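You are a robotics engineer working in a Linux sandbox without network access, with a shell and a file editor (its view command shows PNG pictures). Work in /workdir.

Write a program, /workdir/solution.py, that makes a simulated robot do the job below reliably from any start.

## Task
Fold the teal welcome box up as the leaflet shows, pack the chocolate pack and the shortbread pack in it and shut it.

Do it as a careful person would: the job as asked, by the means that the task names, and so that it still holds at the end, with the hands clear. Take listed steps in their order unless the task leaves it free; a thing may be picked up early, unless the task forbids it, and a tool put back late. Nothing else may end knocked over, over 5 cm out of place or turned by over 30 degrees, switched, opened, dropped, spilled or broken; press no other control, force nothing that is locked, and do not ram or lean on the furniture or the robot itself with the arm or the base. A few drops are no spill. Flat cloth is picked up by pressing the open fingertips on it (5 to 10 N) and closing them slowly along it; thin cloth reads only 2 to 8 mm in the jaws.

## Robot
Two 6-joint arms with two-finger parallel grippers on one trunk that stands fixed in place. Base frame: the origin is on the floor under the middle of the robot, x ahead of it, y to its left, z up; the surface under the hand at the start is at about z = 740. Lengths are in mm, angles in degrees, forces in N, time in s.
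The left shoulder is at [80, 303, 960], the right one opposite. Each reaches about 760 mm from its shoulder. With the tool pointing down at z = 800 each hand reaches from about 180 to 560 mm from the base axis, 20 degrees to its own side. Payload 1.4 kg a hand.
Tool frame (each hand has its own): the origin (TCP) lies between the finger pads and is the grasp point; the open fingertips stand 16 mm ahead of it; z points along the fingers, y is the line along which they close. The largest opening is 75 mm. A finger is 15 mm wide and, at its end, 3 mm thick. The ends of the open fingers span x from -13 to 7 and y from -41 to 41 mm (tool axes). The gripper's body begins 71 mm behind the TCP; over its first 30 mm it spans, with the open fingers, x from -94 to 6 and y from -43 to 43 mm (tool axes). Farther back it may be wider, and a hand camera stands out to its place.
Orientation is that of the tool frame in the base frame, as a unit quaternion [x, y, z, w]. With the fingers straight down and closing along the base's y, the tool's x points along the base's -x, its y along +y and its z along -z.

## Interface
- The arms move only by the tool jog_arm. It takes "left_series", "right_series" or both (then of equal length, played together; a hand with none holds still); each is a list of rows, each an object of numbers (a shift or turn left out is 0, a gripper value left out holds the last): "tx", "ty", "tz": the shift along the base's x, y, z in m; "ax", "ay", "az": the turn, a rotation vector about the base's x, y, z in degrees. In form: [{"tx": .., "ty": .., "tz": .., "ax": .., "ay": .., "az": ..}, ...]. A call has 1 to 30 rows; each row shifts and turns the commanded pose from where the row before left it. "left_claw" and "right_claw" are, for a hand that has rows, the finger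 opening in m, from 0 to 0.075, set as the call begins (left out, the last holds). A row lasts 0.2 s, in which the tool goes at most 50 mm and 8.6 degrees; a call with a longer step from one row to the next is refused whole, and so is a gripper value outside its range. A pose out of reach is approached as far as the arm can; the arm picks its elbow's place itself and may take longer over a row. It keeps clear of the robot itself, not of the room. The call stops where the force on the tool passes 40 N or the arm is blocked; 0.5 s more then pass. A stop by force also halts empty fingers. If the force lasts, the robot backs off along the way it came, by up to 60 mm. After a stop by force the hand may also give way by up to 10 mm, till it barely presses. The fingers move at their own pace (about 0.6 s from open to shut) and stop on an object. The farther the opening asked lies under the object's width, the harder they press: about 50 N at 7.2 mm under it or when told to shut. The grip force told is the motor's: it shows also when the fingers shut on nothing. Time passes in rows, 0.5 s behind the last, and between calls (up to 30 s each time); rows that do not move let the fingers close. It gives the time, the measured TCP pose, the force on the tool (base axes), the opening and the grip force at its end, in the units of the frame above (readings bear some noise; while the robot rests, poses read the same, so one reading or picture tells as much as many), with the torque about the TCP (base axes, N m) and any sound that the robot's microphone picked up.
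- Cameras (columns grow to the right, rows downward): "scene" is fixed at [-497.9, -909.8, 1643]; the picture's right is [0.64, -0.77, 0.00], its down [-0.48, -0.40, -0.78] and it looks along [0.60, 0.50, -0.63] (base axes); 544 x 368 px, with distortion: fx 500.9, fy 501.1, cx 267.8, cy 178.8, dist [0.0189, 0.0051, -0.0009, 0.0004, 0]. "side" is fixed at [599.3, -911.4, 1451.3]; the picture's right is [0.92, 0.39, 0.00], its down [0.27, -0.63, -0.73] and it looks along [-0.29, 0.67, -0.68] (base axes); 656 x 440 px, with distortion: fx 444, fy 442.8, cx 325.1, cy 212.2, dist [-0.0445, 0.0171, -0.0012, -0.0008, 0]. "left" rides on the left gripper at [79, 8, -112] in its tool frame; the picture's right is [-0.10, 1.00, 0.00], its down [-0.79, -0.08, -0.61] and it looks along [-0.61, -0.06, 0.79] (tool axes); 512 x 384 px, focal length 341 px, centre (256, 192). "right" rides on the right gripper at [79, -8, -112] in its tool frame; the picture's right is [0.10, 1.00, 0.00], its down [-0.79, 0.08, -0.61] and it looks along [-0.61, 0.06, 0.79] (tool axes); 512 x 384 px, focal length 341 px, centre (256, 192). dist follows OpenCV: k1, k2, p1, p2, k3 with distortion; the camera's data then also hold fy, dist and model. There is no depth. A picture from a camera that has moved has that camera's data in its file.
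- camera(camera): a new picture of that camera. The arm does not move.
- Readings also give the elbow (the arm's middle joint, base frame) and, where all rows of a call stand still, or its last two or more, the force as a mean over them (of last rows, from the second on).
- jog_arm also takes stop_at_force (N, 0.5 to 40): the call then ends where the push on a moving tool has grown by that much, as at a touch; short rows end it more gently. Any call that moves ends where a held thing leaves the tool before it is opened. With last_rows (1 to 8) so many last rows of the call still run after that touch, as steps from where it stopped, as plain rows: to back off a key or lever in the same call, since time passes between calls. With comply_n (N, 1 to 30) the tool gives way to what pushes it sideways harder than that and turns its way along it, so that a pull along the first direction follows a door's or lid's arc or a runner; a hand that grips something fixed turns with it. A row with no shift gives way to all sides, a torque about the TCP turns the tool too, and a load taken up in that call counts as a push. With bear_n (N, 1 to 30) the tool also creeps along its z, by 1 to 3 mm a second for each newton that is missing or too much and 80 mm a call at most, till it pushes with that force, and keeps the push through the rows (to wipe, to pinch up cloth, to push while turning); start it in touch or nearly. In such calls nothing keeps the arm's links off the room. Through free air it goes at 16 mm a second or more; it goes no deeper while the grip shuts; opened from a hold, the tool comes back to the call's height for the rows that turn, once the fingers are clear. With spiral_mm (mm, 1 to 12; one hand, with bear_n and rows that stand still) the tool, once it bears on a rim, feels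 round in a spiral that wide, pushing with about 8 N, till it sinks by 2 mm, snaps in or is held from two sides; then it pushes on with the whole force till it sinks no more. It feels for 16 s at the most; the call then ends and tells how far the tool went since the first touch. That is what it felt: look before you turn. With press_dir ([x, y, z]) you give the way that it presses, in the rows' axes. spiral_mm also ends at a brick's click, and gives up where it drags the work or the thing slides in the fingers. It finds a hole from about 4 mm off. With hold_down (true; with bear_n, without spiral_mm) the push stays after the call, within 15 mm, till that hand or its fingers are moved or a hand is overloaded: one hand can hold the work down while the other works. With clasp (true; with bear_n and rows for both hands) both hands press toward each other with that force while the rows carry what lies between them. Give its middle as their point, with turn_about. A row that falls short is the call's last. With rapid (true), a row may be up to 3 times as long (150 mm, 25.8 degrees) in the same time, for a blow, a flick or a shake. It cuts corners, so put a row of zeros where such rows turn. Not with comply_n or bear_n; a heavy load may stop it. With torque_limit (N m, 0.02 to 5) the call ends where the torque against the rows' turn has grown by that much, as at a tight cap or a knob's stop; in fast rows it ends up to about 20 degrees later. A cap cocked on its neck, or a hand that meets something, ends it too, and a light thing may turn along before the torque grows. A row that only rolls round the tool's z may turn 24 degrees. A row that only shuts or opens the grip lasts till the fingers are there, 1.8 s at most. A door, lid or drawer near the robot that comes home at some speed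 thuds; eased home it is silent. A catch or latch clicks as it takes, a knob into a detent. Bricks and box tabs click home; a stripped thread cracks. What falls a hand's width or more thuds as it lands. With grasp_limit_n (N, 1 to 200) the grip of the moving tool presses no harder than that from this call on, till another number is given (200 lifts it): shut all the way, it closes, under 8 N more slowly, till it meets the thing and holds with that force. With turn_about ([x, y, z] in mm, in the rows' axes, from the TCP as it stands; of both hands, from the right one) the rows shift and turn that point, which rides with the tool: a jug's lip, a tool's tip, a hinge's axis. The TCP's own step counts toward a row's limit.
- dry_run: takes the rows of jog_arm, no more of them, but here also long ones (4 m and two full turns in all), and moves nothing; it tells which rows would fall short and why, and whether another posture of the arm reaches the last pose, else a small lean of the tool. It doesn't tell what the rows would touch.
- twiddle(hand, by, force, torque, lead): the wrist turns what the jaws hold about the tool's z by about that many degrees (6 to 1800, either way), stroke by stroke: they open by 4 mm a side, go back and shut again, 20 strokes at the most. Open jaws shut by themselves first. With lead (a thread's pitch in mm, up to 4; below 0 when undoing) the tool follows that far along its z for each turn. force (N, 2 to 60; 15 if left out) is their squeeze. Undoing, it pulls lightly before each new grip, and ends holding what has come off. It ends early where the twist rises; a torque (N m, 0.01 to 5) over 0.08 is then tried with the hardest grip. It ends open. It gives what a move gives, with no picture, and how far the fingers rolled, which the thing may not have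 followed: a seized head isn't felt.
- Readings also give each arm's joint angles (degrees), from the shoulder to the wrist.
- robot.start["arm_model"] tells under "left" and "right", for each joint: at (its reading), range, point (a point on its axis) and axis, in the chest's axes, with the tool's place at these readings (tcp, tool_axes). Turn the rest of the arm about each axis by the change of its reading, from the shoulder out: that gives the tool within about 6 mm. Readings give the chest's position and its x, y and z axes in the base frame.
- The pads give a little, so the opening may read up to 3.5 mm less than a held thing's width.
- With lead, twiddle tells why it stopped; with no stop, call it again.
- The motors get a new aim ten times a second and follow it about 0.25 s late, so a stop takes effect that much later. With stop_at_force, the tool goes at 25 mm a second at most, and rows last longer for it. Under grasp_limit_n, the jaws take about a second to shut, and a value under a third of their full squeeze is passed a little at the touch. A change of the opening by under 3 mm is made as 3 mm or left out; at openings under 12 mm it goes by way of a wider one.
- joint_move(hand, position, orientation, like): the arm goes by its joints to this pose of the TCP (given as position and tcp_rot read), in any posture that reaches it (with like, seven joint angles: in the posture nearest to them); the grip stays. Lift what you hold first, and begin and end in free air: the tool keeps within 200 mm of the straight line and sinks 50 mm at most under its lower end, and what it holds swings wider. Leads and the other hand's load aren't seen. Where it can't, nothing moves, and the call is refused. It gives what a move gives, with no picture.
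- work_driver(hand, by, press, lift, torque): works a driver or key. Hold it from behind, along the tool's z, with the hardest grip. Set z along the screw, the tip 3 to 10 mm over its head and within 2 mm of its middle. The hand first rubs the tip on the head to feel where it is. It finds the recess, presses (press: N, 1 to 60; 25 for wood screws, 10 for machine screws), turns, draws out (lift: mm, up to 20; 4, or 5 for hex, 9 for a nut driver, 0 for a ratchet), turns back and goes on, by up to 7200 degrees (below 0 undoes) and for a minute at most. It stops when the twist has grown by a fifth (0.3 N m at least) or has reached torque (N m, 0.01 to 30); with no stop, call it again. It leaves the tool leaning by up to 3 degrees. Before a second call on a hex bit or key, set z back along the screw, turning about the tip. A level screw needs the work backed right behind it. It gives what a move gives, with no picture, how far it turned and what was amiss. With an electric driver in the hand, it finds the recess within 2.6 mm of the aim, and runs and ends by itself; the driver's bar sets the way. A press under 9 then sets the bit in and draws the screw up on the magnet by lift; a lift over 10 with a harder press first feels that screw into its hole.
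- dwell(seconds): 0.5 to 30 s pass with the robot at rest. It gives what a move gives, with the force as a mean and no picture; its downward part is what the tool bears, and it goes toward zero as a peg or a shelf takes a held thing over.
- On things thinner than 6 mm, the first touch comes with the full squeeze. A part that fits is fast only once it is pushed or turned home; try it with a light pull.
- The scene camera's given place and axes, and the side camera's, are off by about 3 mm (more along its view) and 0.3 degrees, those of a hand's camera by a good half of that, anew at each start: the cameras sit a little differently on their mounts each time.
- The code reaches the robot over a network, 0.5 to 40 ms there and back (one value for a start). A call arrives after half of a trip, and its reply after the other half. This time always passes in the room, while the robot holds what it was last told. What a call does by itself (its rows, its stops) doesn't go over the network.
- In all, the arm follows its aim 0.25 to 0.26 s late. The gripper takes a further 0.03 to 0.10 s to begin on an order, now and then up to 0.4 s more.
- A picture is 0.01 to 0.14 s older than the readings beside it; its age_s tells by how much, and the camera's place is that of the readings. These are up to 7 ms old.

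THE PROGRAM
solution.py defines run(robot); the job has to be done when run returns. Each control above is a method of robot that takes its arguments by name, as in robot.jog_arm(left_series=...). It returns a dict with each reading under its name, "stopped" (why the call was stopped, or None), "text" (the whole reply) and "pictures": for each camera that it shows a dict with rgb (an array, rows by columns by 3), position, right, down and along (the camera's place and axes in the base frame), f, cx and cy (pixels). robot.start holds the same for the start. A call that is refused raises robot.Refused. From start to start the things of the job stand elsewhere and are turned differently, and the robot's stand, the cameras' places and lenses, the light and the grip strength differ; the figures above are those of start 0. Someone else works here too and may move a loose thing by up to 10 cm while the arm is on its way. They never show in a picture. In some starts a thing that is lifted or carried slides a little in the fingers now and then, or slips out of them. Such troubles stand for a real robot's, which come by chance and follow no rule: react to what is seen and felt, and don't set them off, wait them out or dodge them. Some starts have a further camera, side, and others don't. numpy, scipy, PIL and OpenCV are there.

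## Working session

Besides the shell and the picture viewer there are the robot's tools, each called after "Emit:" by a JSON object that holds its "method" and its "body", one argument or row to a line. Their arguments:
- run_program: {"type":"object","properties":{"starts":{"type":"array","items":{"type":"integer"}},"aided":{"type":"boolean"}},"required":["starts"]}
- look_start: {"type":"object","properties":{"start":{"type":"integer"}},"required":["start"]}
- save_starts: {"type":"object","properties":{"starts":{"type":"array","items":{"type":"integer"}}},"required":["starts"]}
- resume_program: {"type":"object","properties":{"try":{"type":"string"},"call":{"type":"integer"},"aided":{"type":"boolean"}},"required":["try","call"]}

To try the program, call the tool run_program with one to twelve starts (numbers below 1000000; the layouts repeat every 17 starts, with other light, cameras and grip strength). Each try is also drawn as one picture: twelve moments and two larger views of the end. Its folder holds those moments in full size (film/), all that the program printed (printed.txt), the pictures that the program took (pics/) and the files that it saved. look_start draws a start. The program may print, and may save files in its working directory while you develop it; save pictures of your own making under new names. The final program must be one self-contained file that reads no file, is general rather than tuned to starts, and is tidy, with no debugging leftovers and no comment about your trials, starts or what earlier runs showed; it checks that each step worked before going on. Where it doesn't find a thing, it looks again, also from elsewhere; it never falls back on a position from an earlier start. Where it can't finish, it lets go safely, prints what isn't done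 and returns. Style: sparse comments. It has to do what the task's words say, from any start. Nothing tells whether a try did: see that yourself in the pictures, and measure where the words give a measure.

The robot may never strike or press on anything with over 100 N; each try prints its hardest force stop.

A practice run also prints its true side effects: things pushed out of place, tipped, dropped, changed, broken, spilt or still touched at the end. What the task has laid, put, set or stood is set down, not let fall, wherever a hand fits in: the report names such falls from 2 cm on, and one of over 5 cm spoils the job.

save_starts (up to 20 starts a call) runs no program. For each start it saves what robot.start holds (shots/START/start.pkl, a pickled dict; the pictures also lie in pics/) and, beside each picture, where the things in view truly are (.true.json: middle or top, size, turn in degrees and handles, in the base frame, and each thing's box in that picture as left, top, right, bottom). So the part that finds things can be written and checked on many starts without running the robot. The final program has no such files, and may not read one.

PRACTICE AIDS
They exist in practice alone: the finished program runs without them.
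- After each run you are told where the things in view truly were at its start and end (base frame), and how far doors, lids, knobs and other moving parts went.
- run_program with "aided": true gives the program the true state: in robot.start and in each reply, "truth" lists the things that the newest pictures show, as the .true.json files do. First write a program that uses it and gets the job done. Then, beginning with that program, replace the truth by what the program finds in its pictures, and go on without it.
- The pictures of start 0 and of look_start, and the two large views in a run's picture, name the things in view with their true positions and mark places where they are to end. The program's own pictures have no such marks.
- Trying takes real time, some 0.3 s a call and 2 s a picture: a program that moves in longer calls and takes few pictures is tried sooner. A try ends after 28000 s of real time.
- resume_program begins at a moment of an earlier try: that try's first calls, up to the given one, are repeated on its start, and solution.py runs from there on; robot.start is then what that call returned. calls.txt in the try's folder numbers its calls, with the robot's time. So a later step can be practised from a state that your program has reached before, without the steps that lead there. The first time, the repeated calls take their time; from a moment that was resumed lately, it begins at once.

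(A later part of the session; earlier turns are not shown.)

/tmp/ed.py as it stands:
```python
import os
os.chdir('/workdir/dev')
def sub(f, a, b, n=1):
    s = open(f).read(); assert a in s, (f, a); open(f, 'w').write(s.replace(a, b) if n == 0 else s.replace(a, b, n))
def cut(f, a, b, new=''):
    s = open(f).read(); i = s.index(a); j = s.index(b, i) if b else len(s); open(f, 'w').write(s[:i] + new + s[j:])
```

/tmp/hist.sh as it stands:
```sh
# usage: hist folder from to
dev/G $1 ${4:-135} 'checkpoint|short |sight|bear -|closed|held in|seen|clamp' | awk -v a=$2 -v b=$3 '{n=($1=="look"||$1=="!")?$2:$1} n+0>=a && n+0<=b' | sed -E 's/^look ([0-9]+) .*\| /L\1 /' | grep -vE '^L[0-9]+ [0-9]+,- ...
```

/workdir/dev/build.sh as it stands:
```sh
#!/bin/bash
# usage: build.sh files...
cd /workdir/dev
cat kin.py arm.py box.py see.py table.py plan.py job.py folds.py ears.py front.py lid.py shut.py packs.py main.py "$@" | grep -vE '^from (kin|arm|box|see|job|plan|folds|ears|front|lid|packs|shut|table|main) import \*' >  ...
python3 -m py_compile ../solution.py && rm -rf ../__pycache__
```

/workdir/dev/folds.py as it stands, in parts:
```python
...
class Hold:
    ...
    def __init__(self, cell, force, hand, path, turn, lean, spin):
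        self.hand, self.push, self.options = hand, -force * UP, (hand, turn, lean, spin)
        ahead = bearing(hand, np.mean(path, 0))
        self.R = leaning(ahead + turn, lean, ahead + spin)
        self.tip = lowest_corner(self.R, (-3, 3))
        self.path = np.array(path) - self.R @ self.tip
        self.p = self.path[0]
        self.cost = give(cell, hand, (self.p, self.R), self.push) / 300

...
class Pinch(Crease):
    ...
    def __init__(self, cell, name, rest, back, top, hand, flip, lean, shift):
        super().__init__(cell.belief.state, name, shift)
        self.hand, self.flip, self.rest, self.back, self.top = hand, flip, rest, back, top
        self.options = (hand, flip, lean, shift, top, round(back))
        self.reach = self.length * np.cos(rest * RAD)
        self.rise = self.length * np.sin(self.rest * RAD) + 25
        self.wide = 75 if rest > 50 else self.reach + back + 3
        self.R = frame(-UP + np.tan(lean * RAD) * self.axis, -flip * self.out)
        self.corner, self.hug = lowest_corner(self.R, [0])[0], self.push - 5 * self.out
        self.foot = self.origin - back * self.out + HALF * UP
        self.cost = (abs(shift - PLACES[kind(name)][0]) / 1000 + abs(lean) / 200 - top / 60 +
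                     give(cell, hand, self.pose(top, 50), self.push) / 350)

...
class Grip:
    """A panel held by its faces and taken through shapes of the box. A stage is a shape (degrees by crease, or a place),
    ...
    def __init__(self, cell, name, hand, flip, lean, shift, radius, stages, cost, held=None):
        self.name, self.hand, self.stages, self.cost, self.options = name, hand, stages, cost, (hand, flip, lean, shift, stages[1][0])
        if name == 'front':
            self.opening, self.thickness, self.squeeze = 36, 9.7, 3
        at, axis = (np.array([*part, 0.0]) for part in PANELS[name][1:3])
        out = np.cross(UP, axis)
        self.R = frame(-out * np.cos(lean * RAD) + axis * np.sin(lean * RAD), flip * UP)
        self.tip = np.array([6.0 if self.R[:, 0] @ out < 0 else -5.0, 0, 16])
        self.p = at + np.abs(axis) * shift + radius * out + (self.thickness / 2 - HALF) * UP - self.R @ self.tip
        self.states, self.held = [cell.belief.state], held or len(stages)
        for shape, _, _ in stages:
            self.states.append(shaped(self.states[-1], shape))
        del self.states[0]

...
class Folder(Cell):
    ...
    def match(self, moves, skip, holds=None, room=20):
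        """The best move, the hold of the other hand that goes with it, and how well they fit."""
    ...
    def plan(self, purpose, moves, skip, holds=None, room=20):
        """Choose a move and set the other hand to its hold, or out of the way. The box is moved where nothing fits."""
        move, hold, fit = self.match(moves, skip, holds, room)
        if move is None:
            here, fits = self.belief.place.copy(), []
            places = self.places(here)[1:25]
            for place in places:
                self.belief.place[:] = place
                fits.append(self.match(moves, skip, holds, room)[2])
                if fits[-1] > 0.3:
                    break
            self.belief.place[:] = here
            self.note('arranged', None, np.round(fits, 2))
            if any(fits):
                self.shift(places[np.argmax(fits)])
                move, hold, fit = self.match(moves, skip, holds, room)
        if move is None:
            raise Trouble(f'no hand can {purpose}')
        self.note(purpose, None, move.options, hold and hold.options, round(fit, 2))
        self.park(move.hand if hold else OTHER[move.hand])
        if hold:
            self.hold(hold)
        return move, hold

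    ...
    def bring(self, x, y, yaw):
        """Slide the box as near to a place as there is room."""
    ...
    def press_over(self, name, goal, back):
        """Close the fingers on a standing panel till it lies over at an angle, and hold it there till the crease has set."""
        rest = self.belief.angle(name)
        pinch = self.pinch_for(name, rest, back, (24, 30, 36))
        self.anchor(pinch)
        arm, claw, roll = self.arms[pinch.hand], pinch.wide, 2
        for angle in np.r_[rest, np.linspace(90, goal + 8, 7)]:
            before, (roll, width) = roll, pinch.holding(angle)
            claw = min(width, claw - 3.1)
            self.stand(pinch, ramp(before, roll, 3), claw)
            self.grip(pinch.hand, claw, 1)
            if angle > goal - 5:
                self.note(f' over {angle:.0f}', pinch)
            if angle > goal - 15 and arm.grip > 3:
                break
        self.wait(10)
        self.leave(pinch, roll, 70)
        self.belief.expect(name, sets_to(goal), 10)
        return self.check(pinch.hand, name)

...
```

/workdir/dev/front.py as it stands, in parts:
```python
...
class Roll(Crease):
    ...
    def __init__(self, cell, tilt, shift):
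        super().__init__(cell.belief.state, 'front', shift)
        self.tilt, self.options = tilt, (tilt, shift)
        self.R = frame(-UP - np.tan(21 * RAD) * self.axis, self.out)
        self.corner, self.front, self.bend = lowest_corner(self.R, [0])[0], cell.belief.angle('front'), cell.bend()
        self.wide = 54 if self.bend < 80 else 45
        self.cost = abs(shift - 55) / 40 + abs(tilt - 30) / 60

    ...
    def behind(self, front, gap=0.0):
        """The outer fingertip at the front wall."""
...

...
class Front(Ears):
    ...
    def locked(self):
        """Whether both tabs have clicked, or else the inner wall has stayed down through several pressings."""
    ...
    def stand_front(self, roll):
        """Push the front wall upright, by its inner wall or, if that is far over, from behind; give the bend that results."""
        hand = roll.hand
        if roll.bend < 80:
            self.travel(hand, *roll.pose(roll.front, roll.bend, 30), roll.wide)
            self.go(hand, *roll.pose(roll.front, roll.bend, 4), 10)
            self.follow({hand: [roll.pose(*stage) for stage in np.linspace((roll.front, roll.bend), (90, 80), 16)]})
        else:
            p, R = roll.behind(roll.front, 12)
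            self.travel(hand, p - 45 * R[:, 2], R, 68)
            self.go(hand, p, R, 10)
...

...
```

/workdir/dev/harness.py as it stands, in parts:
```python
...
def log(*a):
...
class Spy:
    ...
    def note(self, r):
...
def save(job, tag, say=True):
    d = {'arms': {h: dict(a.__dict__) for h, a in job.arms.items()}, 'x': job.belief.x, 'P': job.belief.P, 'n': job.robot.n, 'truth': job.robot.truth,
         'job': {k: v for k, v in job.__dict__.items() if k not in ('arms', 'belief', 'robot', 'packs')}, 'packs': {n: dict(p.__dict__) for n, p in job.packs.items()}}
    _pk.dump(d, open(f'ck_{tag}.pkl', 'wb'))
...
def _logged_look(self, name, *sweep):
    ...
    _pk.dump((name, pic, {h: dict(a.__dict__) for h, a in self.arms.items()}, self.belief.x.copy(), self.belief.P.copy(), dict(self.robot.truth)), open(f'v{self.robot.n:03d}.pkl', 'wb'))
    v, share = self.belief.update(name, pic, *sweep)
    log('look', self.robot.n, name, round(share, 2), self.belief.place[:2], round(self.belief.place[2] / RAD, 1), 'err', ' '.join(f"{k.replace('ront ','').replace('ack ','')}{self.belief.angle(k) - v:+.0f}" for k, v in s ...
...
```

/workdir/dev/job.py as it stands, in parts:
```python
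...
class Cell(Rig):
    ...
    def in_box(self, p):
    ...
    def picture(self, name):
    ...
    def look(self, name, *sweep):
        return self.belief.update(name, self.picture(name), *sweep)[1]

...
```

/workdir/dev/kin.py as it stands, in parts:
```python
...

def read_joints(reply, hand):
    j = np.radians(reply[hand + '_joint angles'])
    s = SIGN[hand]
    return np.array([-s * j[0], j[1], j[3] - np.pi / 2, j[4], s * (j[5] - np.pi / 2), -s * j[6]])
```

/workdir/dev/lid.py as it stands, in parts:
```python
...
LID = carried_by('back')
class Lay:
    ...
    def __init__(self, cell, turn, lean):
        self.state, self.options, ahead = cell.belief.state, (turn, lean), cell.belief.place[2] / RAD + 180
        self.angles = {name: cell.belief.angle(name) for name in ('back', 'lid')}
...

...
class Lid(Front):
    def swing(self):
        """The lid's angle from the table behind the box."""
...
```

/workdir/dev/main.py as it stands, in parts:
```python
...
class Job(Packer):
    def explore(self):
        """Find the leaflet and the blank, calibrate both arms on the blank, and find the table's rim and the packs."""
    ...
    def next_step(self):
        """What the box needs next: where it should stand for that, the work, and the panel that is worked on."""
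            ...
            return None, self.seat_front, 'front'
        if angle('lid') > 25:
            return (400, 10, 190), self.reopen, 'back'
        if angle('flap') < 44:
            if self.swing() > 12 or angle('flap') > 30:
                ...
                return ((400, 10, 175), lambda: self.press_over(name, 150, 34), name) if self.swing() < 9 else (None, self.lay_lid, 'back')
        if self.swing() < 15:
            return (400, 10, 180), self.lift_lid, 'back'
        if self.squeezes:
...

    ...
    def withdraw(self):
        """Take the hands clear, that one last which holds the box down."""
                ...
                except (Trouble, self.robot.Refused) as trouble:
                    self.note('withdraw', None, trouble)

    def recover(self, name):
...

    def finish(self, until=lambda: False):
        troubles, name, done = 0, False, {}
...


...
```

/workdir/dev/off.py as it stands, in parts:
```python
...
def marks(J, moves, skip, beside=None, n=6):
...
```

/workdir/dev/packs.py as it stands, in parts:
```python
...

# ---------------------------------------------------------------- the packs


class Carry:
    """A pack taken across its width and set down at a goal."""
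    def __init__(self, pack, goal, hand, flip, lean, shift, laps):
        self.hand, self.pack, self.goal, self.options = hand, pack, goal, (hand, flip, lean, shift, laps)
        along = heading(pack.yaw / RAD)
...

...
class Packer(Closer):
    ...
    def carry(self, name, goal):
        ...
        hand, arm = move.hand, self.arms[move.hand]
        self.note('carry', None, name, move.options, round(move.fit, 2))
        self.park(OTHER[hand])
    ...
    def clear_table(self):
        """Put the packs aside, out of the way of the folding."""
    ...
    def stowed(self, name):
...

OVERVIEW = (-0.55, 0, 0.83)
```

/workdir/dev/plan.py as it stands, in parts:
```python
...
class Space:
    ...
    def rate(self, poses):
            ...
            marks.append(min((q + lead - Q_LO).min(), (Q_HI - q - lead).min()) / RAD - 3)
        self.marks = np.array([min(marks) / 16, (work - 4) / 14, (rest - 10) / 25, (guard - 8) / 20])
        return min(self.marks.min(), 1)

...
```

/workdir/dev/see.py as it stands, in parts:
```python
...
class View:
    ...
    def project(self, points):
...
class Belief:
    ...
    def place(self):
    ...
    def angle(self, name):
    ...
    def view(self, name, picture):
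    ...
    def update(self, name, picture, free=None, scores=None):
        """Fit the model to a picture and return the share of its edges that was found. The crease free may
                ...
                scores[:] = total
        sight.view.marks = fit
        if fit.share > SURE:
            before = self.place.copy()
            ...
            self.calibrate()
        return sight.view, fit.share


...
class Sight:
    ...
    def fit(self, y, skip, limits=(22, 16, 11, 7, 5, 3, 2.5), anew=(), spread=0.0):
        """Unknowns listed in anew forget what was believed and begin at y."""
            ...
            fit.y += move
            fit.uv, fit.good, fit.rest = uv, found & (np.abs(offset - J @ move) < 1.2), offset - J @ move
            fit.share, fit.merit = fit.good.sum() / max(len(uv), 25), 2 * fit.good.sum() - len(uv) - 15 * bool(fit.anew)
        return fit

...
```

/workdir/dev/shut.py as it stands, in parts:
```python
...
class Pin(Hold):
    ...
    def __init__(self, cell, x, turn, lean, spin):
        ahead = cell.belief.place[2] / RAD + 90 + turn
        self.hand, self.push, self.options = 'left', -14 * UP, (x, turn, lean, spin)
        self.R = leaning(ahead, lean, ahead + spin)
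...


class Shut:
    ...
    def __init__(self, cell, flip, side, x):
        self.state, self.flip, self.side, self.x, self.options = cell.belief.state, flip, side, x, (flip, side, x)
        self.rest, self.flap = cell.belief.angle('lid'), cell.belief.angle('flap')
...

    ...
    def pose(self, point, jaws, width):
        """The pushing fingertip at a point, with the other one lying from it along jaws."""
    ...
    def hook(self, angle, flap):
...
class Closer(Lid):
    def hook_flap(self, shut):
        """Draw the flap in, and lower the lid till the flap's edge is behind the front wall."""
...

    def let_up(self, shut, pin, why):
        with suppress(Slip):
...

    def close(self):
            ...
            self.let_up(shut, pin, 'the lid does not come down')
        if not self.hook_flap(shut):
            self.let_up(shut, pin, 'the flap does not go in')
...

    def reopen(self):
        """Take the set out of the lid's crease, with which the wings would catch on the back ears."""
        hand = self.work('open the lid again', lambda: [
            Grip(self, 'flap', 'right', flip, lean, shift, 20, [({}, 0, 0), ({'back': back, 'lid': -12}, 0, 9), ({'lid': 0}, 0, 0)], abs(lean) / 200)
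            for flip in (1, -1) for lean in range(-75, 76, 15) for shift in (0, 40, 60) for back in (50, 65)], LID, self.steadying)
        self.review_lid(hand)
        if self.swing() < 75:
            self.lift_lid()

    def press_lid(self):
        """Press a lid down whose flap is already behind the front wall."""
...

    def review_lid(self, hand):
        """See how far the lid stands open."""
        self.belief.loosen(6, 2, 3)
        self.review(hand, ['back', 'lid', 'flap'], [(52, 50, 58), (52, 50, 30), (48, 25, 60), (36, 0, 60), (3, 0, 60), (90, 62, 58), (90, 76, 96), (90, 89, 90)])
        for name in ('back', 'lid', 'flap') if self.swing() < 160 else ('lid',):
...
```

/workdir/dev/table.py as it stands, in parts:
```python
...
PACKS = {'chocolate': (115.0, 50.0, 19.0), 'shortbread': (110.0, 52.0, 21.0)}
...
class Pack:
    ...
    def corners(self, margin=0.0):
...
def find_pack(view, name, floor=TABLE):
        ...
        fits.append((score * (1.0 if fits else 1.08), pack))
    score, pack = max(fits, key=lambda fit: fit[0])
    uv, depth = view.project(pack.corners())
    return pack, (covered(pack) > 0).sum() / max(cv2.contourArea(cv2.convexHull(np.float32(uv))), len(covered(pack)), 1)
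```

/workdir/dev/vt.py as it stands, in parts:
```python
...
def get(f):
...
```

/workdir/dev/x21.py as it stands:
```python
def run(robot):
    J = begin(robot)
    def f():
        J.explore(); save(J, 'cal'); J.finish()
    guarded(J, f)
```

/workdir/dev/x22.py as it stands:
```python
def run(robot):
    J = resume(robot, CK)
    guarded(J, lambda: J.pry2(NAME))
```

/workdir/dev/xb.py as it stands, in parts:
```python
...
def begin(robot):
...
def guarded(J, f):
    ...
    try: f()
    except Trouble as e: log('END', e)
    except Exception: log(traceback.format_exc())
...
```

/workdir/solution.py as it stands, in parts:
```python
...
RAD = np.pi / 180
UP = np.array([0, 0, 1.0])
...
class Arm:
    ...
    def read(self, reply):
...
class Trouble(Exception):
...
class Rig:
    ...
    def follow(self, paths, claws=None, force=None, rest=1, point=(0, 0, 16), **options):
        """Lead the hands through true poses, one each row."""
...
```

```bash
cd /workdir/dev; mkdir -p attic; mv a[0-9]*.py e[0-9].py o[0-9].py old_*.py x[0-9].py x1[0-9].py x20.py x22.py box0.py f1.py geo.py k0.py lift.py pry.py rect.py t1.py t2.py tr.py vt.py vt2.py attic/ 2>/dev/null
cat > /tmp/e100.py <<'EOF'
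exec(open('/tmp/ed.py').read())
sub('folds.py', "self.hand, self.push, self.options = hand, -force * UP, (hand, turn, lean, spin)", "self.hand, self.push = hand, -force * UP")
sub('folds.py', "        self.options = (hand, flip, lean, shift, top, round(back))\n", "")
sub('folds.py', "self.name, self.hand, self.stages, self.cost, self.options = name, hand, stages, cost, (hand, flip, lean, shift, stages[1][0])", "self.name, self.hand, self.stages, self.cost = name, hand, stages, cost")
sub('front.py', "self.tilt, self.options = tilt, (tilt, shift)", "self.tilt = tilt")
sub('lid.py', "self.state, self.options, ahead = cell.belief.state, (turn, lean), cell.belief.place[2] / RAD + 180", "self.state, ahead = cell.belief.state, cell.belief.place[2] / RAD + 180")
sub('packs.py', "self.hand, self.pack, self.goal, self.options = hand, pack, goal, (hand, flip, lean, shift, laps)", "self.hand, self.pack, self.goal = hand, pack, goal")
sub('shut.py', "self.hand, self.push, self.options = 'left', -14 * UP, (x, turn, lean, spin)", "self.hand, self.push = 'left', -14 * UP")
sub('shut.py', "self.state, self.flip, self.side, self.x, self.options = cell.belief.state, flip, side, x, (flip, side, x)", "self.state, self.flip, self.side, self.x = cell.belief.state, flip, side, x")
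sub('plan.py', """        self.marks = np.array([min(marks) / 16, (work - 4) / 14, (rest - 10) / 25, (guard - 8) / 20])
        return min(self.marks.min(), 1)""", """        return min(min(margins) / 16, (work - 4) / 14, (rest - 10) / 25, (guard - 8) / 20, 1)""")
sub('plan.py', "marks", "margins", 0)
sub('see.py', "        sight.view.marks = fit\n", "")
sub('see.py', "        return sight.view, fit.share", "        return fit.share")
sub('job.py', "return self.belief.update(name, self.picture(name), *sweep)[1]", "return self.belief.update(name, self.picture(name), *sweep)")
sub('xb.py', "v, share = self.belief.update", "share = self.belief.update")
sub('see.py', """            fit.uv, fit.good, fit.rest = uv, found & (np.abs(offset - J @ move) < 1.2), offset - J @ move
            fit.share, fit.merit = fit.good.sum() / max(len(uv), 25), 2 * fit.good.sum() - len(uv) - 15 * bool(fit.anew)""",
"""            good = (found & (np.abs(offset - J @ move) < 1.2)).sum()
            fit.share, fit.merit = good / max(len(uv), 25), 2 * good - len(uv) - 15 * bool(fit.anew)""")
sub('folds.py', """            if angle > goal - 5:
                self.note(f' over {angle:.0f}', pinch)
""", """            self.note(f' over {angle:.0f}' * bool(angle > goal - 5), pinch)
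""")
sub('xb.py', "    s = ''\n", "    s = ''\n    if not tag: return\n")
sub('front.py', "from behind; give the bend that results.", "from behind.")
sub('table.py', "    uv, depth = view.project(pack.corners())\n    return pack,", "    uv = view.project(pack.corners())[0]\n    return pack,")
sub('table.py', "    score, pack = max(fits, key=lambda fit: fit[0])", "    pack = max(fits, key=lambda fit: fit[0])[1]")
cut('kin.py', "\n\ndef read_joints", None)
sub('folds.py', "        self.note(purpose, None, move.options", "        print(purpose)\n        self.note(purpose, None, move.options")
sub('packs.py', "        self.note('carry'", "        print(f'carry the {name} pack')\n        self.note('carry'")
cut('packs.py', "\n\nOVERVIEW = ", None)
sub('packs.py', "# ---------------------------------------------------------------- the packs\n", "# ---------------------------------------------------------------- the packs\n\nOVERVIEW = (-0.55, 0, 0.83)\n")

cut('shut.py', "    def hook_flap(self, shut):", "    def let_up", '''    def hook_flap(self, shut, bent):
        """Draw the flap in, and lower the lid; tell whether the flap's edge went down behind the front wall."""
        arm, lead, tip = self.arms[shut.hand], np.zeros(3), np.array([0, shut.flip * shut.narrow / 2, 16])
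        steps = [(152, flap) for flap in np.linspace(shut.flap, bent, 4)] + [(158, bent - 2), (163, bent - 4), (169, bent - 6)]
        for a, b in zip(steps, steps[1:]):
            poses = [shut.hook(*stage) for stage in np.linspace(a, b, 3)[1:]]
            for gain in (0.7, 1.0, 1.4, 1.4):
                with suppress(Slip):
                    self.follow({shut.hand: [(p + lead, R, force) for p, R, force in poses]}, rest=0, point=tip)
                (p, R, _), (at, axes) = poses[-1], arm.pose()
                short = p + R @ tip - at - axes @ tip
                lead = np.clip(lead + gain * short, -25, [25, 25, 5])
                lead -= shut.back * min(lead @ shut.back + 5, 0)
                self.note('hook', 'left', np.round(b), self.in_box(p + R @ tip), self.in_box(at + axes @ tip))
                if b[1] < bent - 10 or short @ shut.back < 3 and (b[0] < 169 or short[2] > -4):
                    break
                poses = poses[-1:]
        if short[2] < -9:
            with suppress(Slip):
                self.follow({shut.hand: [shut.hook(*stage) for stage in np.linspace((164, bent - 10), (150, shut.flap), 6)]}, point=tip)
        return short[2] >= -9

''')
sub('shut.py', "if not self.hook_flap(shut):", "if not any(self.hook_flap(shut, shut.bent + more) for more in (0, 10, 20)):")
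cut('shut.py', "    def reopen(self):", "    def press_lid", '''    def reopen(self):
        """Draw the lid back by its flap, so that it can be laid flat again."""
        hand = self.work('open the lid again', lambda: [
            Grip(self, 'flap', 'right', flip, lean, shift, 20, [({}, 0, 0), ({'back': back, 'lid': 30}, 0, 9), ({'back': 20, 'lid': 40}, 0, 0)],
                 abs(lean) / 200 + back / 100)
            for flip in (1, -1) for lean in range(-75, 76, 15) for shift in (0, 40) for back in (0, 15)], LID)
        self.review_lid(hand)

''')
sub('shut.py', "(48, 25, 60), (36, 0, 60)", "(48, 25, 60), (18, 42, 45), (36, 0, 60)")
sub('main.py', """        if angle('lid') > 25:
            return (400, 10, 190), self.reopen, 'back'
""", """        if angle('lid') > 22:
            # With a set in the lid's crease the wings would catch on the back ears.
            return (400, 10, 190), self.reopen if self.swing() > 72 else self.lay_lid, 'back'
""")
sub('main.py', "        if self.swing() < 15:\n", "        if angle('back') < 15:\n")
cut('main.py', "    def finish(self", None, '''    def prepare(self):
        for _ in range(3):
            try:
                return self.explore()
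            except (Trouble, self.robot.Refused) as trouble:
                print('trouble:', trouble)
                self.note('TROUBLE', None, trouble)
                self.withdraw()
        raise Trouble('the things on the table were not all found')

    def finish(self):
        """Do what the box needs next till it is shut. After a trouble, see anew how the panel stands that was worked on."""
        troubles, unsure, panel = 0, False, None
        for _ in range(90):
            try:
                if unsure:
                    self.recover(panel)
                unsure, panel = True, None
                if not self.locked():
                    self.clear_table()
                step = self.next_step()
                if step is None:
                    return
                self.repeats(step[2])
                if step[0]:
                    self.bring(*step[0])
                _, work, panel = step
                work()
                unsure = False
                save(self, self.robot.n)
            except (Trouble, self.robot.Refused) as trouble:
                print('trouble:', trouble)
                self.note('TROUBLE', None, trouble)
                troubles += 1
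                if troubles > 14:
                    raise
        raise Trouble('the work takes too many steps')

    def undone(self):
        """What is left of the job."""
        left = ['folding the box'] * (not self.locked() or not {'wing+', 'wing-'} <= self.creased)
        left += [f'packing the {name} pack' for name in PACKS if name not in self.packs or not self.stowed(name)]
        return ', '.join(left + ['shutting the box'])


def run(robot):
    job = Job(robot)
    try:
        job.prepare()
        job.finish()
        print('The box is folded, packed and shut.')
    except Exception as error:
        print(f'Not done: {job.undone()} ({error}).')
    job.withdraw()
''')
open('xb.py', 'a').write('''
def _wrap(cls):
    init = cls.__init__
    def new(self, *a, **k):
        init(self, *a, **k)
        self.options = tuple(round(v, 2) if isinstance(v, float) else v for v in a if isinstance(v, (int, float, str)))
    cls.__init__ = new
for _c in (Hold, Pinch, Grip, Prop, Scoop, Roll, Lay, Pin, Shut, Carry, Rake): _wrap(_c)
class Loop(Exception): pass
def _repeats(J, panel):
    d = J.__dict__.setdefault('done', {}); d[panel] = d.get(panel, 0) + 1
    if d[panel] > 18: log('LOOP', panel); raise Loop
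    if getattr(J, 'stop_if', None) and J.stop_if(): raise Loop
Job.repeats = _repeats
print = lambda *a: None
''')
sub('xb.py', "    except Trouble as e: log('END', e)", "    except (Trouble, Loop) as e: log('END', e)")
sub('harness.py', "k not in ('arms', 'belief', 'robot', 'packs')", "k not in ('arms', 'belief', 'robot', 'packs', 'done', 'stop_if')")
open('x21.py', 'w').write('''def run(robot):
    J = begin(robot)
    def f():
        J.prepare(); save(J, 'cal'); J.finish(); J.withdraw()
    guarded(J, f)
''')
EOF
python3 /tmp/e100.py
cat > clean.py <<'EOF'
import re
files = 'kin arm box see table plan job folds ears front lid shut packs main'.split()
head = '''"""Fold the teal welcome box, pack the chocolate and the shortbread in it and shut it.

A model of the blank, with an angle for each crease, is fitted to the cameras' pictures; the same fit calibrates both arms.
From that model the job picks the next fold, the hand and the grip for it, and afterwards looks whether the crease has kept it."""
from contextlib import suppress
from functools import lru_cache
from types import SimpleNamespace

import cv2
import numpy as np
from scipy.spatial import ConvexHull, cKDTree
from scipy.spatial.transform import Rotation as Rot
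'''
parts = []
for f in files:
    lines = [l for l in open(f'/workdir/dev/{f}.py').read().split('\n')
             if not re.match(r'(from \S+ )?import ', l) and not re.match(r'\s*(self\.note\(|save\(self|self\.repeats\()', l)]
    parts.append('\n'.join(lines).strip('\n'))
text = head + '\n' + '\n\n\n'.join(parts) + '\n'
open('/workdir/solution.py', 'w').write(text)
compile(text, 'solution.py', 'exec')
print(len(text.split('\n')), 'lines; longest', max(map(len, text.split('\n'))))
EOF
python3 clean.py; python3 -m pyflakes ../solution.py 2>&1 | head; cp ../solution.py /tmp/clean.py; ./X 092_start1732/ck_1203.pkl "J.finish()"; ls ../runs/092_start1732/ck_*
```

```text
python3.13: No module named pyflakes
../runs/092_start1732/ck_1010.pkl
../runs/092_start1732/ck_1047.pkl
../runs/092_start1732/ck_1061.pkl
../runs/092_start1732/ck_1117.pkl
../runs/092_start1732/ck_1139.pkl
../runs/092_start1732/ck_1203.pkl
../runs/092_start1732/ck_127.pkl
../runs/092_start1732/ck_157.pkl
../runs/092_start1732/ck_190.pkl
../runs/092_start1732/ck_238.pkl
../runs/092_start1732/ck_303.pkl
../runs/092_start1732/ck_347.pkl
../runs/092_start1732/ck_402.pkl
../runs/092_start1732/ck_415.pkl
../runs/092_start1732/ck_440.pkl
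../runs/092_start1732/ck_456.pkl
../runs/092_start1732/ck_472.pkl
../runs/092_start1732/ck_488.pkl
../runs/092_start1732/ck_506.pkl
../runs/092_start1732/ck_533.pkl
../runs/092_start1732/ck_557.pkl
../runs/092_start1732/ck_589.pkl
../runs/092_start1732/ck_627.pkl
../runs/092_start1732/ck_650.pkl
../runs/092_start1732/ck_726.pkl
../runs/092_start1732/ck_747.pkl
../runs/092_start1732/ck_775.pkl
../runs/092_start1732/ck_789.pkl
../runs/092_start1732/ck_819.pkl
../runs/092_start1732/ck_849.pkl
../runs/092_start1732/ck_863.pkl
../runs/092_start1732/ck_906.pkl
../runs/092_start1732/ck_942.pkl
../runs/092_start1732/ck_976.pkl
../runs/092_start1732/ck_cal.pkl
../runs/092_start1732/ck_half.pkl
Traceback (most recent call last):
  File "/tmp/e100.py", line 16, in <module>
    sub('xb.py', "v, share = self.belief.update", "share = self.belief.update")
    ~~~^^^^^^^^^^^^^^^^^^^^^^^^^^^^^^^^^^^^^^^^^^^^^^^^^^^^^^^^^^^^^^^^^^^^^^^^
  File "<string>", line 4, in sub
AssertionError: ('xb.py', 'v, share = self.belief.update')
Traceback (most recent call last):
  File "/workdir/dev/clean.py", line 23, in <module>
    compile(text, 'solution.py', 'exec')
    ~~~~~~~^^^^^^^^^^^^^^^^^^^^^^^^^^^^^
  File "solution.py", line 1881
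    if angle > goal - 15 and arm.grip > 3:
    ^^
IndentationError: expected an indented block after 'if' statement on line 1880
```

```bash
cd /workdir/dev; grep -n "v, share = \|s = ''\|except Trouble as e\|def _note" harness.py xb.py; head -3 xb.py; python3 - <<'EOF'
s = open('/tmp/e100.py').read()
i = s.index("sub('xb.py', \"v, share")
s = "exec(open('/tmp/ed.py').read())\n" + s[i:].replace("sub('xb.py', \"v, share", "sub('harness.py', \"v, share")
open('/tmp/e101.py', 'w').write(s)
EOF
```

```text
harness.py:64:    v, share = self.belief.update(name, pic, *sweep)
xb.py:1:def _note(self, tag, P=None, *more):
xb.py:2:    s = ''
xb.py:31:    except Trouble as e: log('END', e)
def _note(self, tag, P=None, *more):
    s = ''
    if hasattr(P, 'foot'):
```

```bash
cd /workdir/dev; python3 /tmp/e101.py && python3 clean.py && cp ../solution.py /tmp/clean.py; ./X 092_start1732/ck_1203.pkl "J.finish()"; tail -8 ../solution.py
```

```text
    if getattr(J, 'stop_if', None) and J.stop_if(): raise Loop
Job.repeats = _repeats
print = lambda *a: None
def run(robot):
    J = resume(robot, '092_start1732/ck_1203.pkl')
    def f():
        J.finish()
    guarded(J, f)
Traceback (most recent call last):
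  File "/workdir/dev/clean.py", line 23, in <module>
    compile(text, 'solution.py', 'exec')
    ~~~~~~~^^^^^^^^^^^^^^^^^^^^^^^^^^^^^
  File "solution.py", line 2616
    def recover(self, name):
IndentationError: expected an indented block after 'except' statement on line 2614
```

```bash
cd /workdir/dev; python3 - <<'EOF'
exec(open('/tmp/ed.py').read())
sub('main.py', "                    self.note('withdraw', None, trouble)\n", "                    print('trouble in withdrawing:', trouble)\n                    self.note('withdraw', None, trouble)\n")
EOF
python3 clean.py && cp ../solution.py /tmp/clean.py; ./X 092_start1732/ck_1203.pkl "J.finish()"
```

```text
2679 lines; longest 175
```

Emit:
{"method": "resume_program", "body": {
  "try": "092_start1732",
  "call": 1203,
  "aided": true
}}

```text
start 1732: the program crashed; ended at 2346 s after 0 calls; force stops 0; side effects: none; picture: runs/094_start1732/film.png
truly, at the start (base frame, mm): teal welcome box middle [398.0, -181.0, 741.0], turned -164.0 degrees; chocolate pack middle [500.0, 55.0, 749.0], turned -134.0 degrees; teal welcome box inside top [399.0, -182.0, 743.0], turned -164.0 degrees; shortbread pack middle [298.0, 82.0, 750.0], turned -49.0 degrees; teal welcome box inner wall middle [355.0, -25.0, 741.0], turned to 0.0 degrees (shut 90.0, open 0.0); teal welcome box right lid wing middle [353.0, -412.0, 741.0], turned to 0.0 degrees (shut 90.0, open 0.0); teal welcome box wall top middle [363.0, -51.0, 741.0], turned to -0.0 degrees (shut 90.0, open 0.0); teal welcome box front wall middle [370.0, -78.0, 741.0], turned to -0.0 degrees (shut 90.0, open 0.0); teal welcome box right back ear middle [315.0, -314.0, 741.0], turned to 0.0 degrees (shut 90.0, open 0.0); teal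 welcome box right front ear middle [258.0, -108.0, 741.0], turned to -0.0 degrees (shut 90.0, open 0.0); teal welcome box left front ear middle [481.0, -46.0, 741.0], turned to -0.0 degrees (shut 90.0, open 0.0); teal welcome box lid flap middle [480.0, -473.0, 741.0], turned to 0.0 degrees (shut 90.0, open 0.0); teal welcome box lid middle [454.0, -380.0, 741.0], turned to 0.0 degrees (shut 90.0, open 0.0); teal welcome box back wall middle [427.0, -283.0, 741.0], turned to -0.0 degrees (shut 90.0, open 0.0); teal welcome box right side middle [287.0, -212.0, 741.0], turned to 0.0 degrees (shut 90.0, open 0.0); teal welcome box left side middle [510.0, -150.0, 741.0], turned to 0.0 degrees (shut 90.0, open 0.0)
truly, at the end (base frame, mm): teal welcome box middle [401.0, 18.0, 741.0], turned -172.0 degrees; chocolate pack middle [438.0, 19.0, 752.0], turned -82.0 degrees; teal welcome box inside top [401.0, 16.0, 743.0], turned -172.0 degrees; shortbread pack middle [362.0, 10.0, 753.0], turned -82.0 degrees; teal welcome box right lid wing middle [324.0, -69.0, 853.0], turned to 85.8 degrees (shut 90.0, open 0.0); teal welcome box lid flap middle [409.0, -41.0, 939.0], turned to 43.4 degrees (shut 90.0, open 0.0); teal welcome box lid middle [414.0, -76.0, 854.0], turned to 52.4 degrees (shut 90.0, open 0.0); teal welcome box right side middle [310.0, 6.0, 766.0], turned to 89.0 degrees (shut 90.0, open 0.0); teal welcome box right back ear middle [348.0, -70.0, 766.0], turned to 86.4 degrees (shut 90.0, open 0.0); teal welcome box back wall middle [414.0, -78.0, 761.0], turned to 51.0 degrees (shut 90.0, open 0.0); teal welcome box left lid wing middle [496.0, -45.0, 853.0], turned to 95.2 degrees (shut 90.0, open 0.0); teal welcome box wall top middle [391.0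, 96.0, 791.0], turned to 87.3 degrees (shut 90.0, open 0.0); teal welcome box inner wall middle [391.0, 92.0, 767.0], turned to 91.9 degrees (shut 90.0, open 0.0); teal welcome box front wall middle [390.0, 99.0, 766.0], turned to 89.4 degrees (shut 90.0, open 0.0); teal welcome box left back ear middle [476.0, -52.0, 766.0], turned to 86.4 degrees (shut 90.0, open 0.0); teal welcome box left side middle [492.0, 31.0, 766.0], turned to 89.0 degrees (shut 90.0, open 0.0)
truly, parts that move: teal welcome box inner wall turns from 90 (shut) to 0 (open) degrees: 0 at the start, 0 to 91.9 on the way, 91.9 at the end; teal welcome box right lid wing turns from 90 (shut) to 0 (open) degrees: 0 at the start, 0 to 85.8 on the way, 85.8 at the end; teal welcome box wall top turns from 90 (shut) to 0 (open) degrees: -0 at the start, -0 to 87.3 on the way, 87.3 at the end; teal welcome box front wall turns from 90 (shut) to 0 (open) degrees: -0 at the start, -0 to 89.4 on the way, 89.4 at the end; teal welcome box right back ear turns from 90 (shut) to 0 (open) degrees: 0 at the start, 0 to 86.4 on the way, 86.4 at the end; teal welcome box right front ear turns from 90 (shut) to 0 (open) degrees: -0 at the start, -0 to -0 on the way, -0 at the end; teal welcome box left front ear turns from 90 (shut) to 0 (open) degrees: -0 at the start, -0 to -0 on the way, -0 at the end; teal welcome box lid flap turns from 90 (shut) to 0 (open) degrees: 0 at the start, 0 to 43.4 on the way, 43.4 at the end
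 2808, in guarded
    try: f()
         ~^^
  File "solution.py", line 2830, in f
    J.finish()
    ~~~~~~~~^^
  File "solution.py", line 2679, in finish
    work()
    ~~~~^^
  File "solution.py", line 2303, in reopen
    hand = self.work('open the lid again', lambda: [
        Grip(self, 'flap', 'right', flip, lean, shift, 20, [({}, 0, 0), ({'back': back, 'lid': 30}, 0, 9), ({'back': 20, 'lid': 40}, 0, 0)],
             abs(lean) / 200 + back / 100)
        for flip in (1, -1) for lean in range(-75, 76, 15) for shift in (0, 40) for back in (0, 15)], LID)
  File "solution.py", line 1835, in work
    grip, hold = self.plan(purpose, grips, skip, holds)
                 ~~~~~~~~~^^^^^^^^^^^^^^^^^^^^^^^^^^^^^
  File "solution.py", line 1616, in plan
    self.note(purpose, None, move.options, hold and hold.options, round(fit, 2))
    ~~~~~~~~~^^^^^^^^^^^^^^^^^^^^^^^^^^^^^^^^^^^^^^^^^^^^^^^^^^^^^^^^^^^^^^^^^^^
  File "solution.py", line 2786, in _note
    log(self.robot.n, tag, s, *more, self.robot.tell())
    ~~~^^^^^^^^^^^^^^^^^^^^^^^^^^^^^^^^^^^^^^^^^^^^^^^^
  File "solution.py", line 2712, in log
    print(*a, file=_LOG, flush=True)
    ~~~~~^^^^^^^^^^^^^^^^^^^^^^^^^^^
TypeError: <lambda>() got an unexpected keyword argument 'file'

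During handling of the above exception, another exception occurred:

Traceback (most recent call last):
  File "solution.py", line 2810, in guarded
    except Exception: log(traceback.format_exc())
                      ~~~^^^^^^^^^^^^^^^^^^^^^^^^
  File "solution.py", line 2712, in log
    print(*a, file=_LOG, flush=True)
    ~~~~~^^^^^^^^^^^^^^^^^^^^^^^^^^^
TypeError: <lambda>() got an unexpected keyword argument 'file'

During handling of the above exception, another exception occurred:

Traceback (most recent call last):
  File "solution.py", line 2831, in run
    guarded(J, f)
    ~~~~~~~^^^^^^
  File "solution.py", line 2811, in guarded
    finally: log('cpu', round(time.process_time() - t), 'calls', J.robot.n, 'time', J.robot.t); finish(J)
             ~~~^^^^^^^^^^^^^^^^^^^^^^^^^^^^^^^^^^^^^^^^^^^^^^^^^^^^^^^^^^^^^^^^^^^^^^^^^^^^^^
  File "solution.py", line 2712, in log
    print(*a, file=_LOG, flush=True)
    ~~~~~^^^^^^^^^^^^^^^^^^^^^^^^^^^
TypeError: <lambda>() got an unexpected keyword argument 'file'
```

```bash
cd /workdir/dev; python3 - <<'EOF'
exec(open('/tmp/ed.py').read())
sub('harness.py', "    print(*a, file=_LOG, flush=True)", "    __import__('builtins').print(*a, file=_LOG, flush=True)")
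EOF
./X 092_start1732/ck_1203.pkl "J.finish()"
```

```text
(no output)
```

Emit:
{"method": "resume_program", "body": {
  "try": "092_start1732",
  "call": 1203,
  "aided": true
}}

```text
start 1732: the program ran to its end; ended at 2714 s after 135 calls; force stops 0; side effects: none; picture: runs/095_start1732/film.png
truly, at the start (base frame, mm): teal welcome box middle [398.0, -181.0, 741.0], turned -164.0 degrees; chocolate pack middle [500.0, 55.0, 749.0], turned -134.0 degrees; teal welcome box inside top [399.0, -182.0, 743.0], turned -164.0 degrees; shortbread pack middle [298.0, 82.0, 750.0], turned -49.0 degrees; teal welcome box inner wall middle [355.0, -25.0, 741.0], turned to 0.0 degrees (shut 90.0, open 0.0); teal welcome box right lid wing middle [353.0, -412.0, 741.0], turned to 0.0 degrees (shut 90.0, open 0.0); teal welcome box wall top middle [363.0, -51.0, 741.0], turned to -0.0 degrees (shut 90.0, open 0.0); teal welcome box front wall middle [370.0, -78.0, 741.0], turned to -0.0 degrees (shut 90.0, open 0.0); teal welcome box right back ear middle [315.0, -314.0, 741.0], turned to 0.0 degrees (shut 90.0, open 0.0); teal welcome box right front ear middle [258.0, -108.0, 741.0], turned to -0.0 degrees (shut 90.0, open 0.0); teal welcome box left front ear middle [481.0, -46.0, 741.0], turned to -0.0 degrees (shut 90.0, open 0.0); teal welcome box lid flap middle [480.0, -473.0, 741.0], turned to 0.0 degrees (shut 90.0, open 0.0); teal welcome box lid middle [454.0, -380.0, 741.0], turned to 0.0 degrees (shut 90.0, open 0.0); teal welcome box back wall middle [427.0, -283.0, 741.0], turned to -0.0 degrees (shut 90.0, open 0.0); teal welcome box right side middle [287.0, -212.0, 741.0], turned to 0.0 degrees (shut 90.0, open 0.0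); teal welcome box left side middle [510.0, -150.0, 741.0], turned to 0.0 degrees (shut 90.0, open 0.0)
truly, at the end (base frame, mm): teal welcome box middle [398.0, 11.0, 741.0], turned -170.0 degrees; chocolate pack middle [435.0, 14.0, 752.0], turned -80.0 degrees; teal welcome box inside top [398.0, 10.0, 743.0], turned -170.0 degrees; shortbread pack middle [359.0, 2.0, 753.0], turned -80.0 degrees; teal welcome box right back ear middle [348.0, -76.0, 766.0], turned to 89.4 degrees (shut 90.0, open 0.0); teal welcome box back wall middle [412.0, -70.0, 766.0], turned to 87.6 degrees (shut 90.0, open 0.0); teal welcome box right lid wing middle [312.0, -8.0, 768.0], turned to 87.9 degrees (shut 90.0, open 0.0); teal welcome box right side middle [308.0, -4.0, 766.0], turned to 90.1 degrees (shut 90.0, open 0.0); teal welcome box lid middle [399.0, 5.0, 787.0], turned to 94.9 degrees (shut 90.0, open 0.0); teal welcome box left back ear middle [474.0, -55.0, 766.0], turned to 89.4 degrees (shut 90.0, open 0.0); teal welcome box wall top middle [385.0, 89.0, 791.0], turned to 89.4 degrees (shut 90.0, open 0.0); teal welcome box lid flap middle [387.0, 81.0, 764.0], turned to 84.1 degrees (shut 90.0, open 0.0); teal welcome box left lid wing middle [484.0, 21.0, 768.0], turned to 93.0 degrees (shut 90.0, open 0.0); teal welcome box inner wall middle [386.0, 85.0, 766.0], turned to 90.4 degrees (shut 90.0, open 0.0); teal welcome box front wall middle [385.0, 92.0, 766.0], turned to 89.4 degrees (shut 90.0, open 0.0); teal welcome box left side middle [489.0, 27.0, 766.0], turned to 89.7 degrees (shut 90.0, open 0.0)
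truly, parts that move: teal welcome box inner wall turns from 90 (shut) to 0 (open) degrees: 0 at the start, 0 to 101.2 on the way, 90.4 at the end; teal welcome box right lid wing turns from 90 (shut) to 0 (open) degrees: 0 at the start, 0 to 88.2 on the way, 87.9 at the end; teal welcome box wall top turns from 90 (shut) to 0 (open) degrees: -0 at the start, -0 to 90.1 on the way, 89.4 at the end; teal welcome box front wall turns from 90 (shut) to 0 (open) degrees: -0 at the start, -0 to 90.6 on the way, 89.4 at the end; teal welcome box right back ear turns from 90 (shut) to 0 (open) degrees: 0 at the start, 0 to 97.8 on the way, 89.4 at the end; teal welcome box right front ear turns from 90 (shut) to 0 (open) degrees: -0 at the start, -0 to 90.1 on the way, 89.6 at the end; teal welcome box left front ear turns from 90 (shut) to 0 (open) degrees: -0 at the start, -0 to -0 on the way, -0 at the end; teal welcome box lid flap turns from 90 (shut) to 0 (open) degrees: 0 at the start, -6.5 to 112.5 on the way, 84.1 at the end
```

```bash
cd /workdir; bash /tmp/hist.sh 095_start1732 1203 1800 200 | head -90
```

```text
1203 open the lid again ('flap', 'right', 1, -60, 0, 20, 0.3) None 0.7 401,18 y-172 side+=89 side-=89 fear+=90 fear-=90 bear+=86 bear-=86 front=89 top=87 inner=92 back=51 lid=52 flap=43 wing+=86 wing-
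1206 shut tip [ -7.7 61.5 199.5] w 2.1 52.2 401,18 y-172 flap=42
1207 stage 1 tip [ 1.4 277.3 98.7] w 2.1 400,13 y-173 bear+=84 bear-=78 back=6 lid=24
1209 stage 2 tip [ -2. 201.3 171.4] w 2.1 399,14 y-173 back=18 lid=43 flap=39
1213 review [ 59. 59. 169. 172. 170. 155. -9. 127. 125.] [17.5 44.5 45. ] 399,13 y-173 flap=42
1215 review [ 47. 48. 346. 391. 385. 173. 103. 238. 251.] [18.9 42.1 41.8] 399,13 y-173 
1217 review [ 12. 24. 495. 543. 536. 325. 86. 355. 373.] [17.4 43.4 45. ] 399,13 y-173 
1224 lay the lid down (0, 10) (-1, 45, 0) 0.57 399,13 y-173 
1228 shut tip [ -4.6 -77.9 30.5] w 8.8 37.1 399,8 y-173 inner=94
L1238 399,9 y-173 top=83 inner=96 back=2 lid=6
1238 move the box ('side-', 'left', -1, 30, 0, 25, 0.15) None 0.84 399,9 y-173 
1242 shut tip [-94.7 4.3 31.1] w 2.1 51.8 403,10 y-173 
1243 stage 1 tip [-92. 12.1 31.4] w 2.1 401,11 y-179 
1247 take hold of the flap ('flap', (41.13), 'right', 1, -30, -25, (-4.39)) (-1, 45, 0) 0.58 401,11 y-179 
1250 shut tip [ -3.9 -78.5 29.7] w 8.8 36.7 400,10 y-179 
1256 shut tip [-34.9 297.1 48.8] w 2.1 52.3 402,8 y-179 lid=8 flap=36
1257 stage 1 tip [-34. 221.6 178.5] w 2.1 401,-1 y-179 z744 t2 lid=39 flap=-6
1258 stage 2 tip [-33.2 73.5 219.9] w 2.1 401,-1 y-179 z743 t1 bear+=88 top=81 inner=99 back=74 lid=27
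1260 stage 3 tip [-29.8 221.6 180.6] w 2.1 400,0 y-180 bear+=85 bear-=85 lid=16 flap=-3
1261 stage 4 tip [-29.1 245. 117.9] w 2.1 400,0 y-179 back=10 lid=30 flap=101
1263 stage 5 tip [-29.3 219.2 163.4] w 2.1 400,0 y-180 bear-=79 lid=37 flap=55
L1270 399,6 y-179 top=78 inner=101 back=20 lid=16
1276 press the inner wall down (30, 55) None 0.12 399,6 y-179 
1281 down 8 tip [ 62.5 -81.9 11.8] w 33.6 0.1 [ 3.1 0. 10.9] heard: click, click 399,6 y-179 top=80 inner=99
1283 down 20 tip [ 64. -81. 7.7] w 33.6 0.1 [ 5.8 0.4 20.9] heard: click, click 399,6 y-179 top=87 inner=93
1285 down 30 tip [ 66. -80.3 3.7] w 33.4 0.1 [ 1.1 3.6 27.8] heard: click, click 399,5 y-179 top=90 inner=90 back=18
1288 off tip [ 57.7 -80.3 128.4] w 45.8 399,5 y-179 
1290 move the box ('side-', 'left', -1, 30, 0, 25, 0.15) None 0.86 399,5 y-179 
1293 shut tip [-94.5 3.6 28.8] w 2.1 51.8 401,4 y-179 
1294 stage 1 tip [-92.4 -17.6 29.6] w 2.1 399,11 y-171 
1304 shut the lid (1, -30, 12) (-20, -30, 60, 270) 0.41 399,11 y-171 
1308 pinned tip [-15.1 -75.9 49.6] w 0.0 [-20.2 -74.7 47. ] 399,11 y-171 
1314 narrow tip [ 9. -51.7 116.7] w 64.0 398,12 y-170 bear+=89 bear-=89 back=84 lid=69 wing+=88 wing-=93
1315 hook tip [-15.1 -77.5 49.3] w 0.0 [152. 74.] [ 6.8 -72.2 104.9] [ 6.6 -71.7 102.8] 398,12 y-170 flap=71
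1316 hook tip [-15.1 -77.4 49.3] w 0.0 [152. 94.] [ 6.8 -63.9 98.6] [ 6.5 -64.3 99.8] 398,12 y-170 flap=89
1317 hook tip [-15.1 -77.4 49.3] w 0.0 [152. 114.] [ 6.8 -53.8 95.5] [ 6.4 -53.1 96.2] 398,12 y-170 flap=112
1318 hook tip [-14.9 -77.7 49.4] w 0.0 [158. 112.] [ 6.8 -58.7 82.7] [ 7.5 -58. 82.3] 398,12 y-170 lid=73 flap=111
1319 hook tip [-14.9 -77.7 49.4] w 0.0 [163. 110.] [ 6.8 -62. 71.6] [ 7.6 -60.5 72.1] 398,12 y-170 lid=76
1320 hook tip [-14.9 -77.6 49.4] w 0.0 [169. 108.] [ 6.8 -64.5 57.6] [ 7.9 -62.9 57.4] 398,11 y-170 back=86 lid=82
1321 unhooked tip [ 8.3 -37.1 70.2] w 64.0 398,11 y-170 lid=86 flap=99
1324 home 3 tip [ 8.1 -38.8 55.3] w 64.0 [-7.2 -9.5 4.1] 398,11 y-171 lid=95 flap=84
1325 home 5 tip [ 8.1 -38.3 54.9] w 64.0 [-6.2 -7.4 6.2] 398,11 y-171 
1326 home 8 tip [ 7.9 -37.6 54.2] w 63.8 [-6.2 -7.4 8.2] 398,11 y-171 
1328 free tip [ 2.7 -43.9 207.6] w 64.0 398,11 y-170 
1332 review [ 0. 0. -50. -47. 0. 0. 128. 127. 129.] [88.5 91.3 90. ] 398,11 y-170 
1334 review [-77. 6. -30. -39. 30. -35. 291. 291. 293.] [88.8 91.2 90. ] 398,11 y-170 
1336 review [-89. -27. -31. -54. 11. -74. 414. 457. 462.] [89.5 90.3 90. ] 398,11 y-170 
```

```bash
cd /workdir/dev; python3 - <<'EOF'
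exec(open('/tmp/ed.py').read())
sub('main.py', "        if angle('back') < 15:\n", "        if self.swing() < 25:\n")
EOF
./build.sh harness.py xb.py x21.py; (python3 mock.py 7 & python3 mock.py 12; wait) 2>&1 | tail -5; tail -n 3 /tmp/mock7/log.txt /tmp/mock12/log.txt | cut -c1-200; grep -c TROUBLE /tmp/mock7/log.txt /tmp/mock12/log.txt
```

```text
12 mock calls 601 sim 978 real 120
7 mock calls 600 sim 967 real 121
==> /tmp/mock7/log.txt <==
595 free tip [  6.5 -44.  199.3] w 64.0 
== checkpoint 597 call 597 t 964.2999999999995
cpu 120 calls 600 time 967.4999999999995

==> /tmp/mock12/log.txt <==
596 free tip [  6.5 -44.  199.3] w 64.0 
== checkpoint 598 call 598 t 975.0999999999997
cpu 117 calls 601 time 978.2999999999997
/tmp/mock7/log.txt:0
/tmp/mock12/log.txt:0
```

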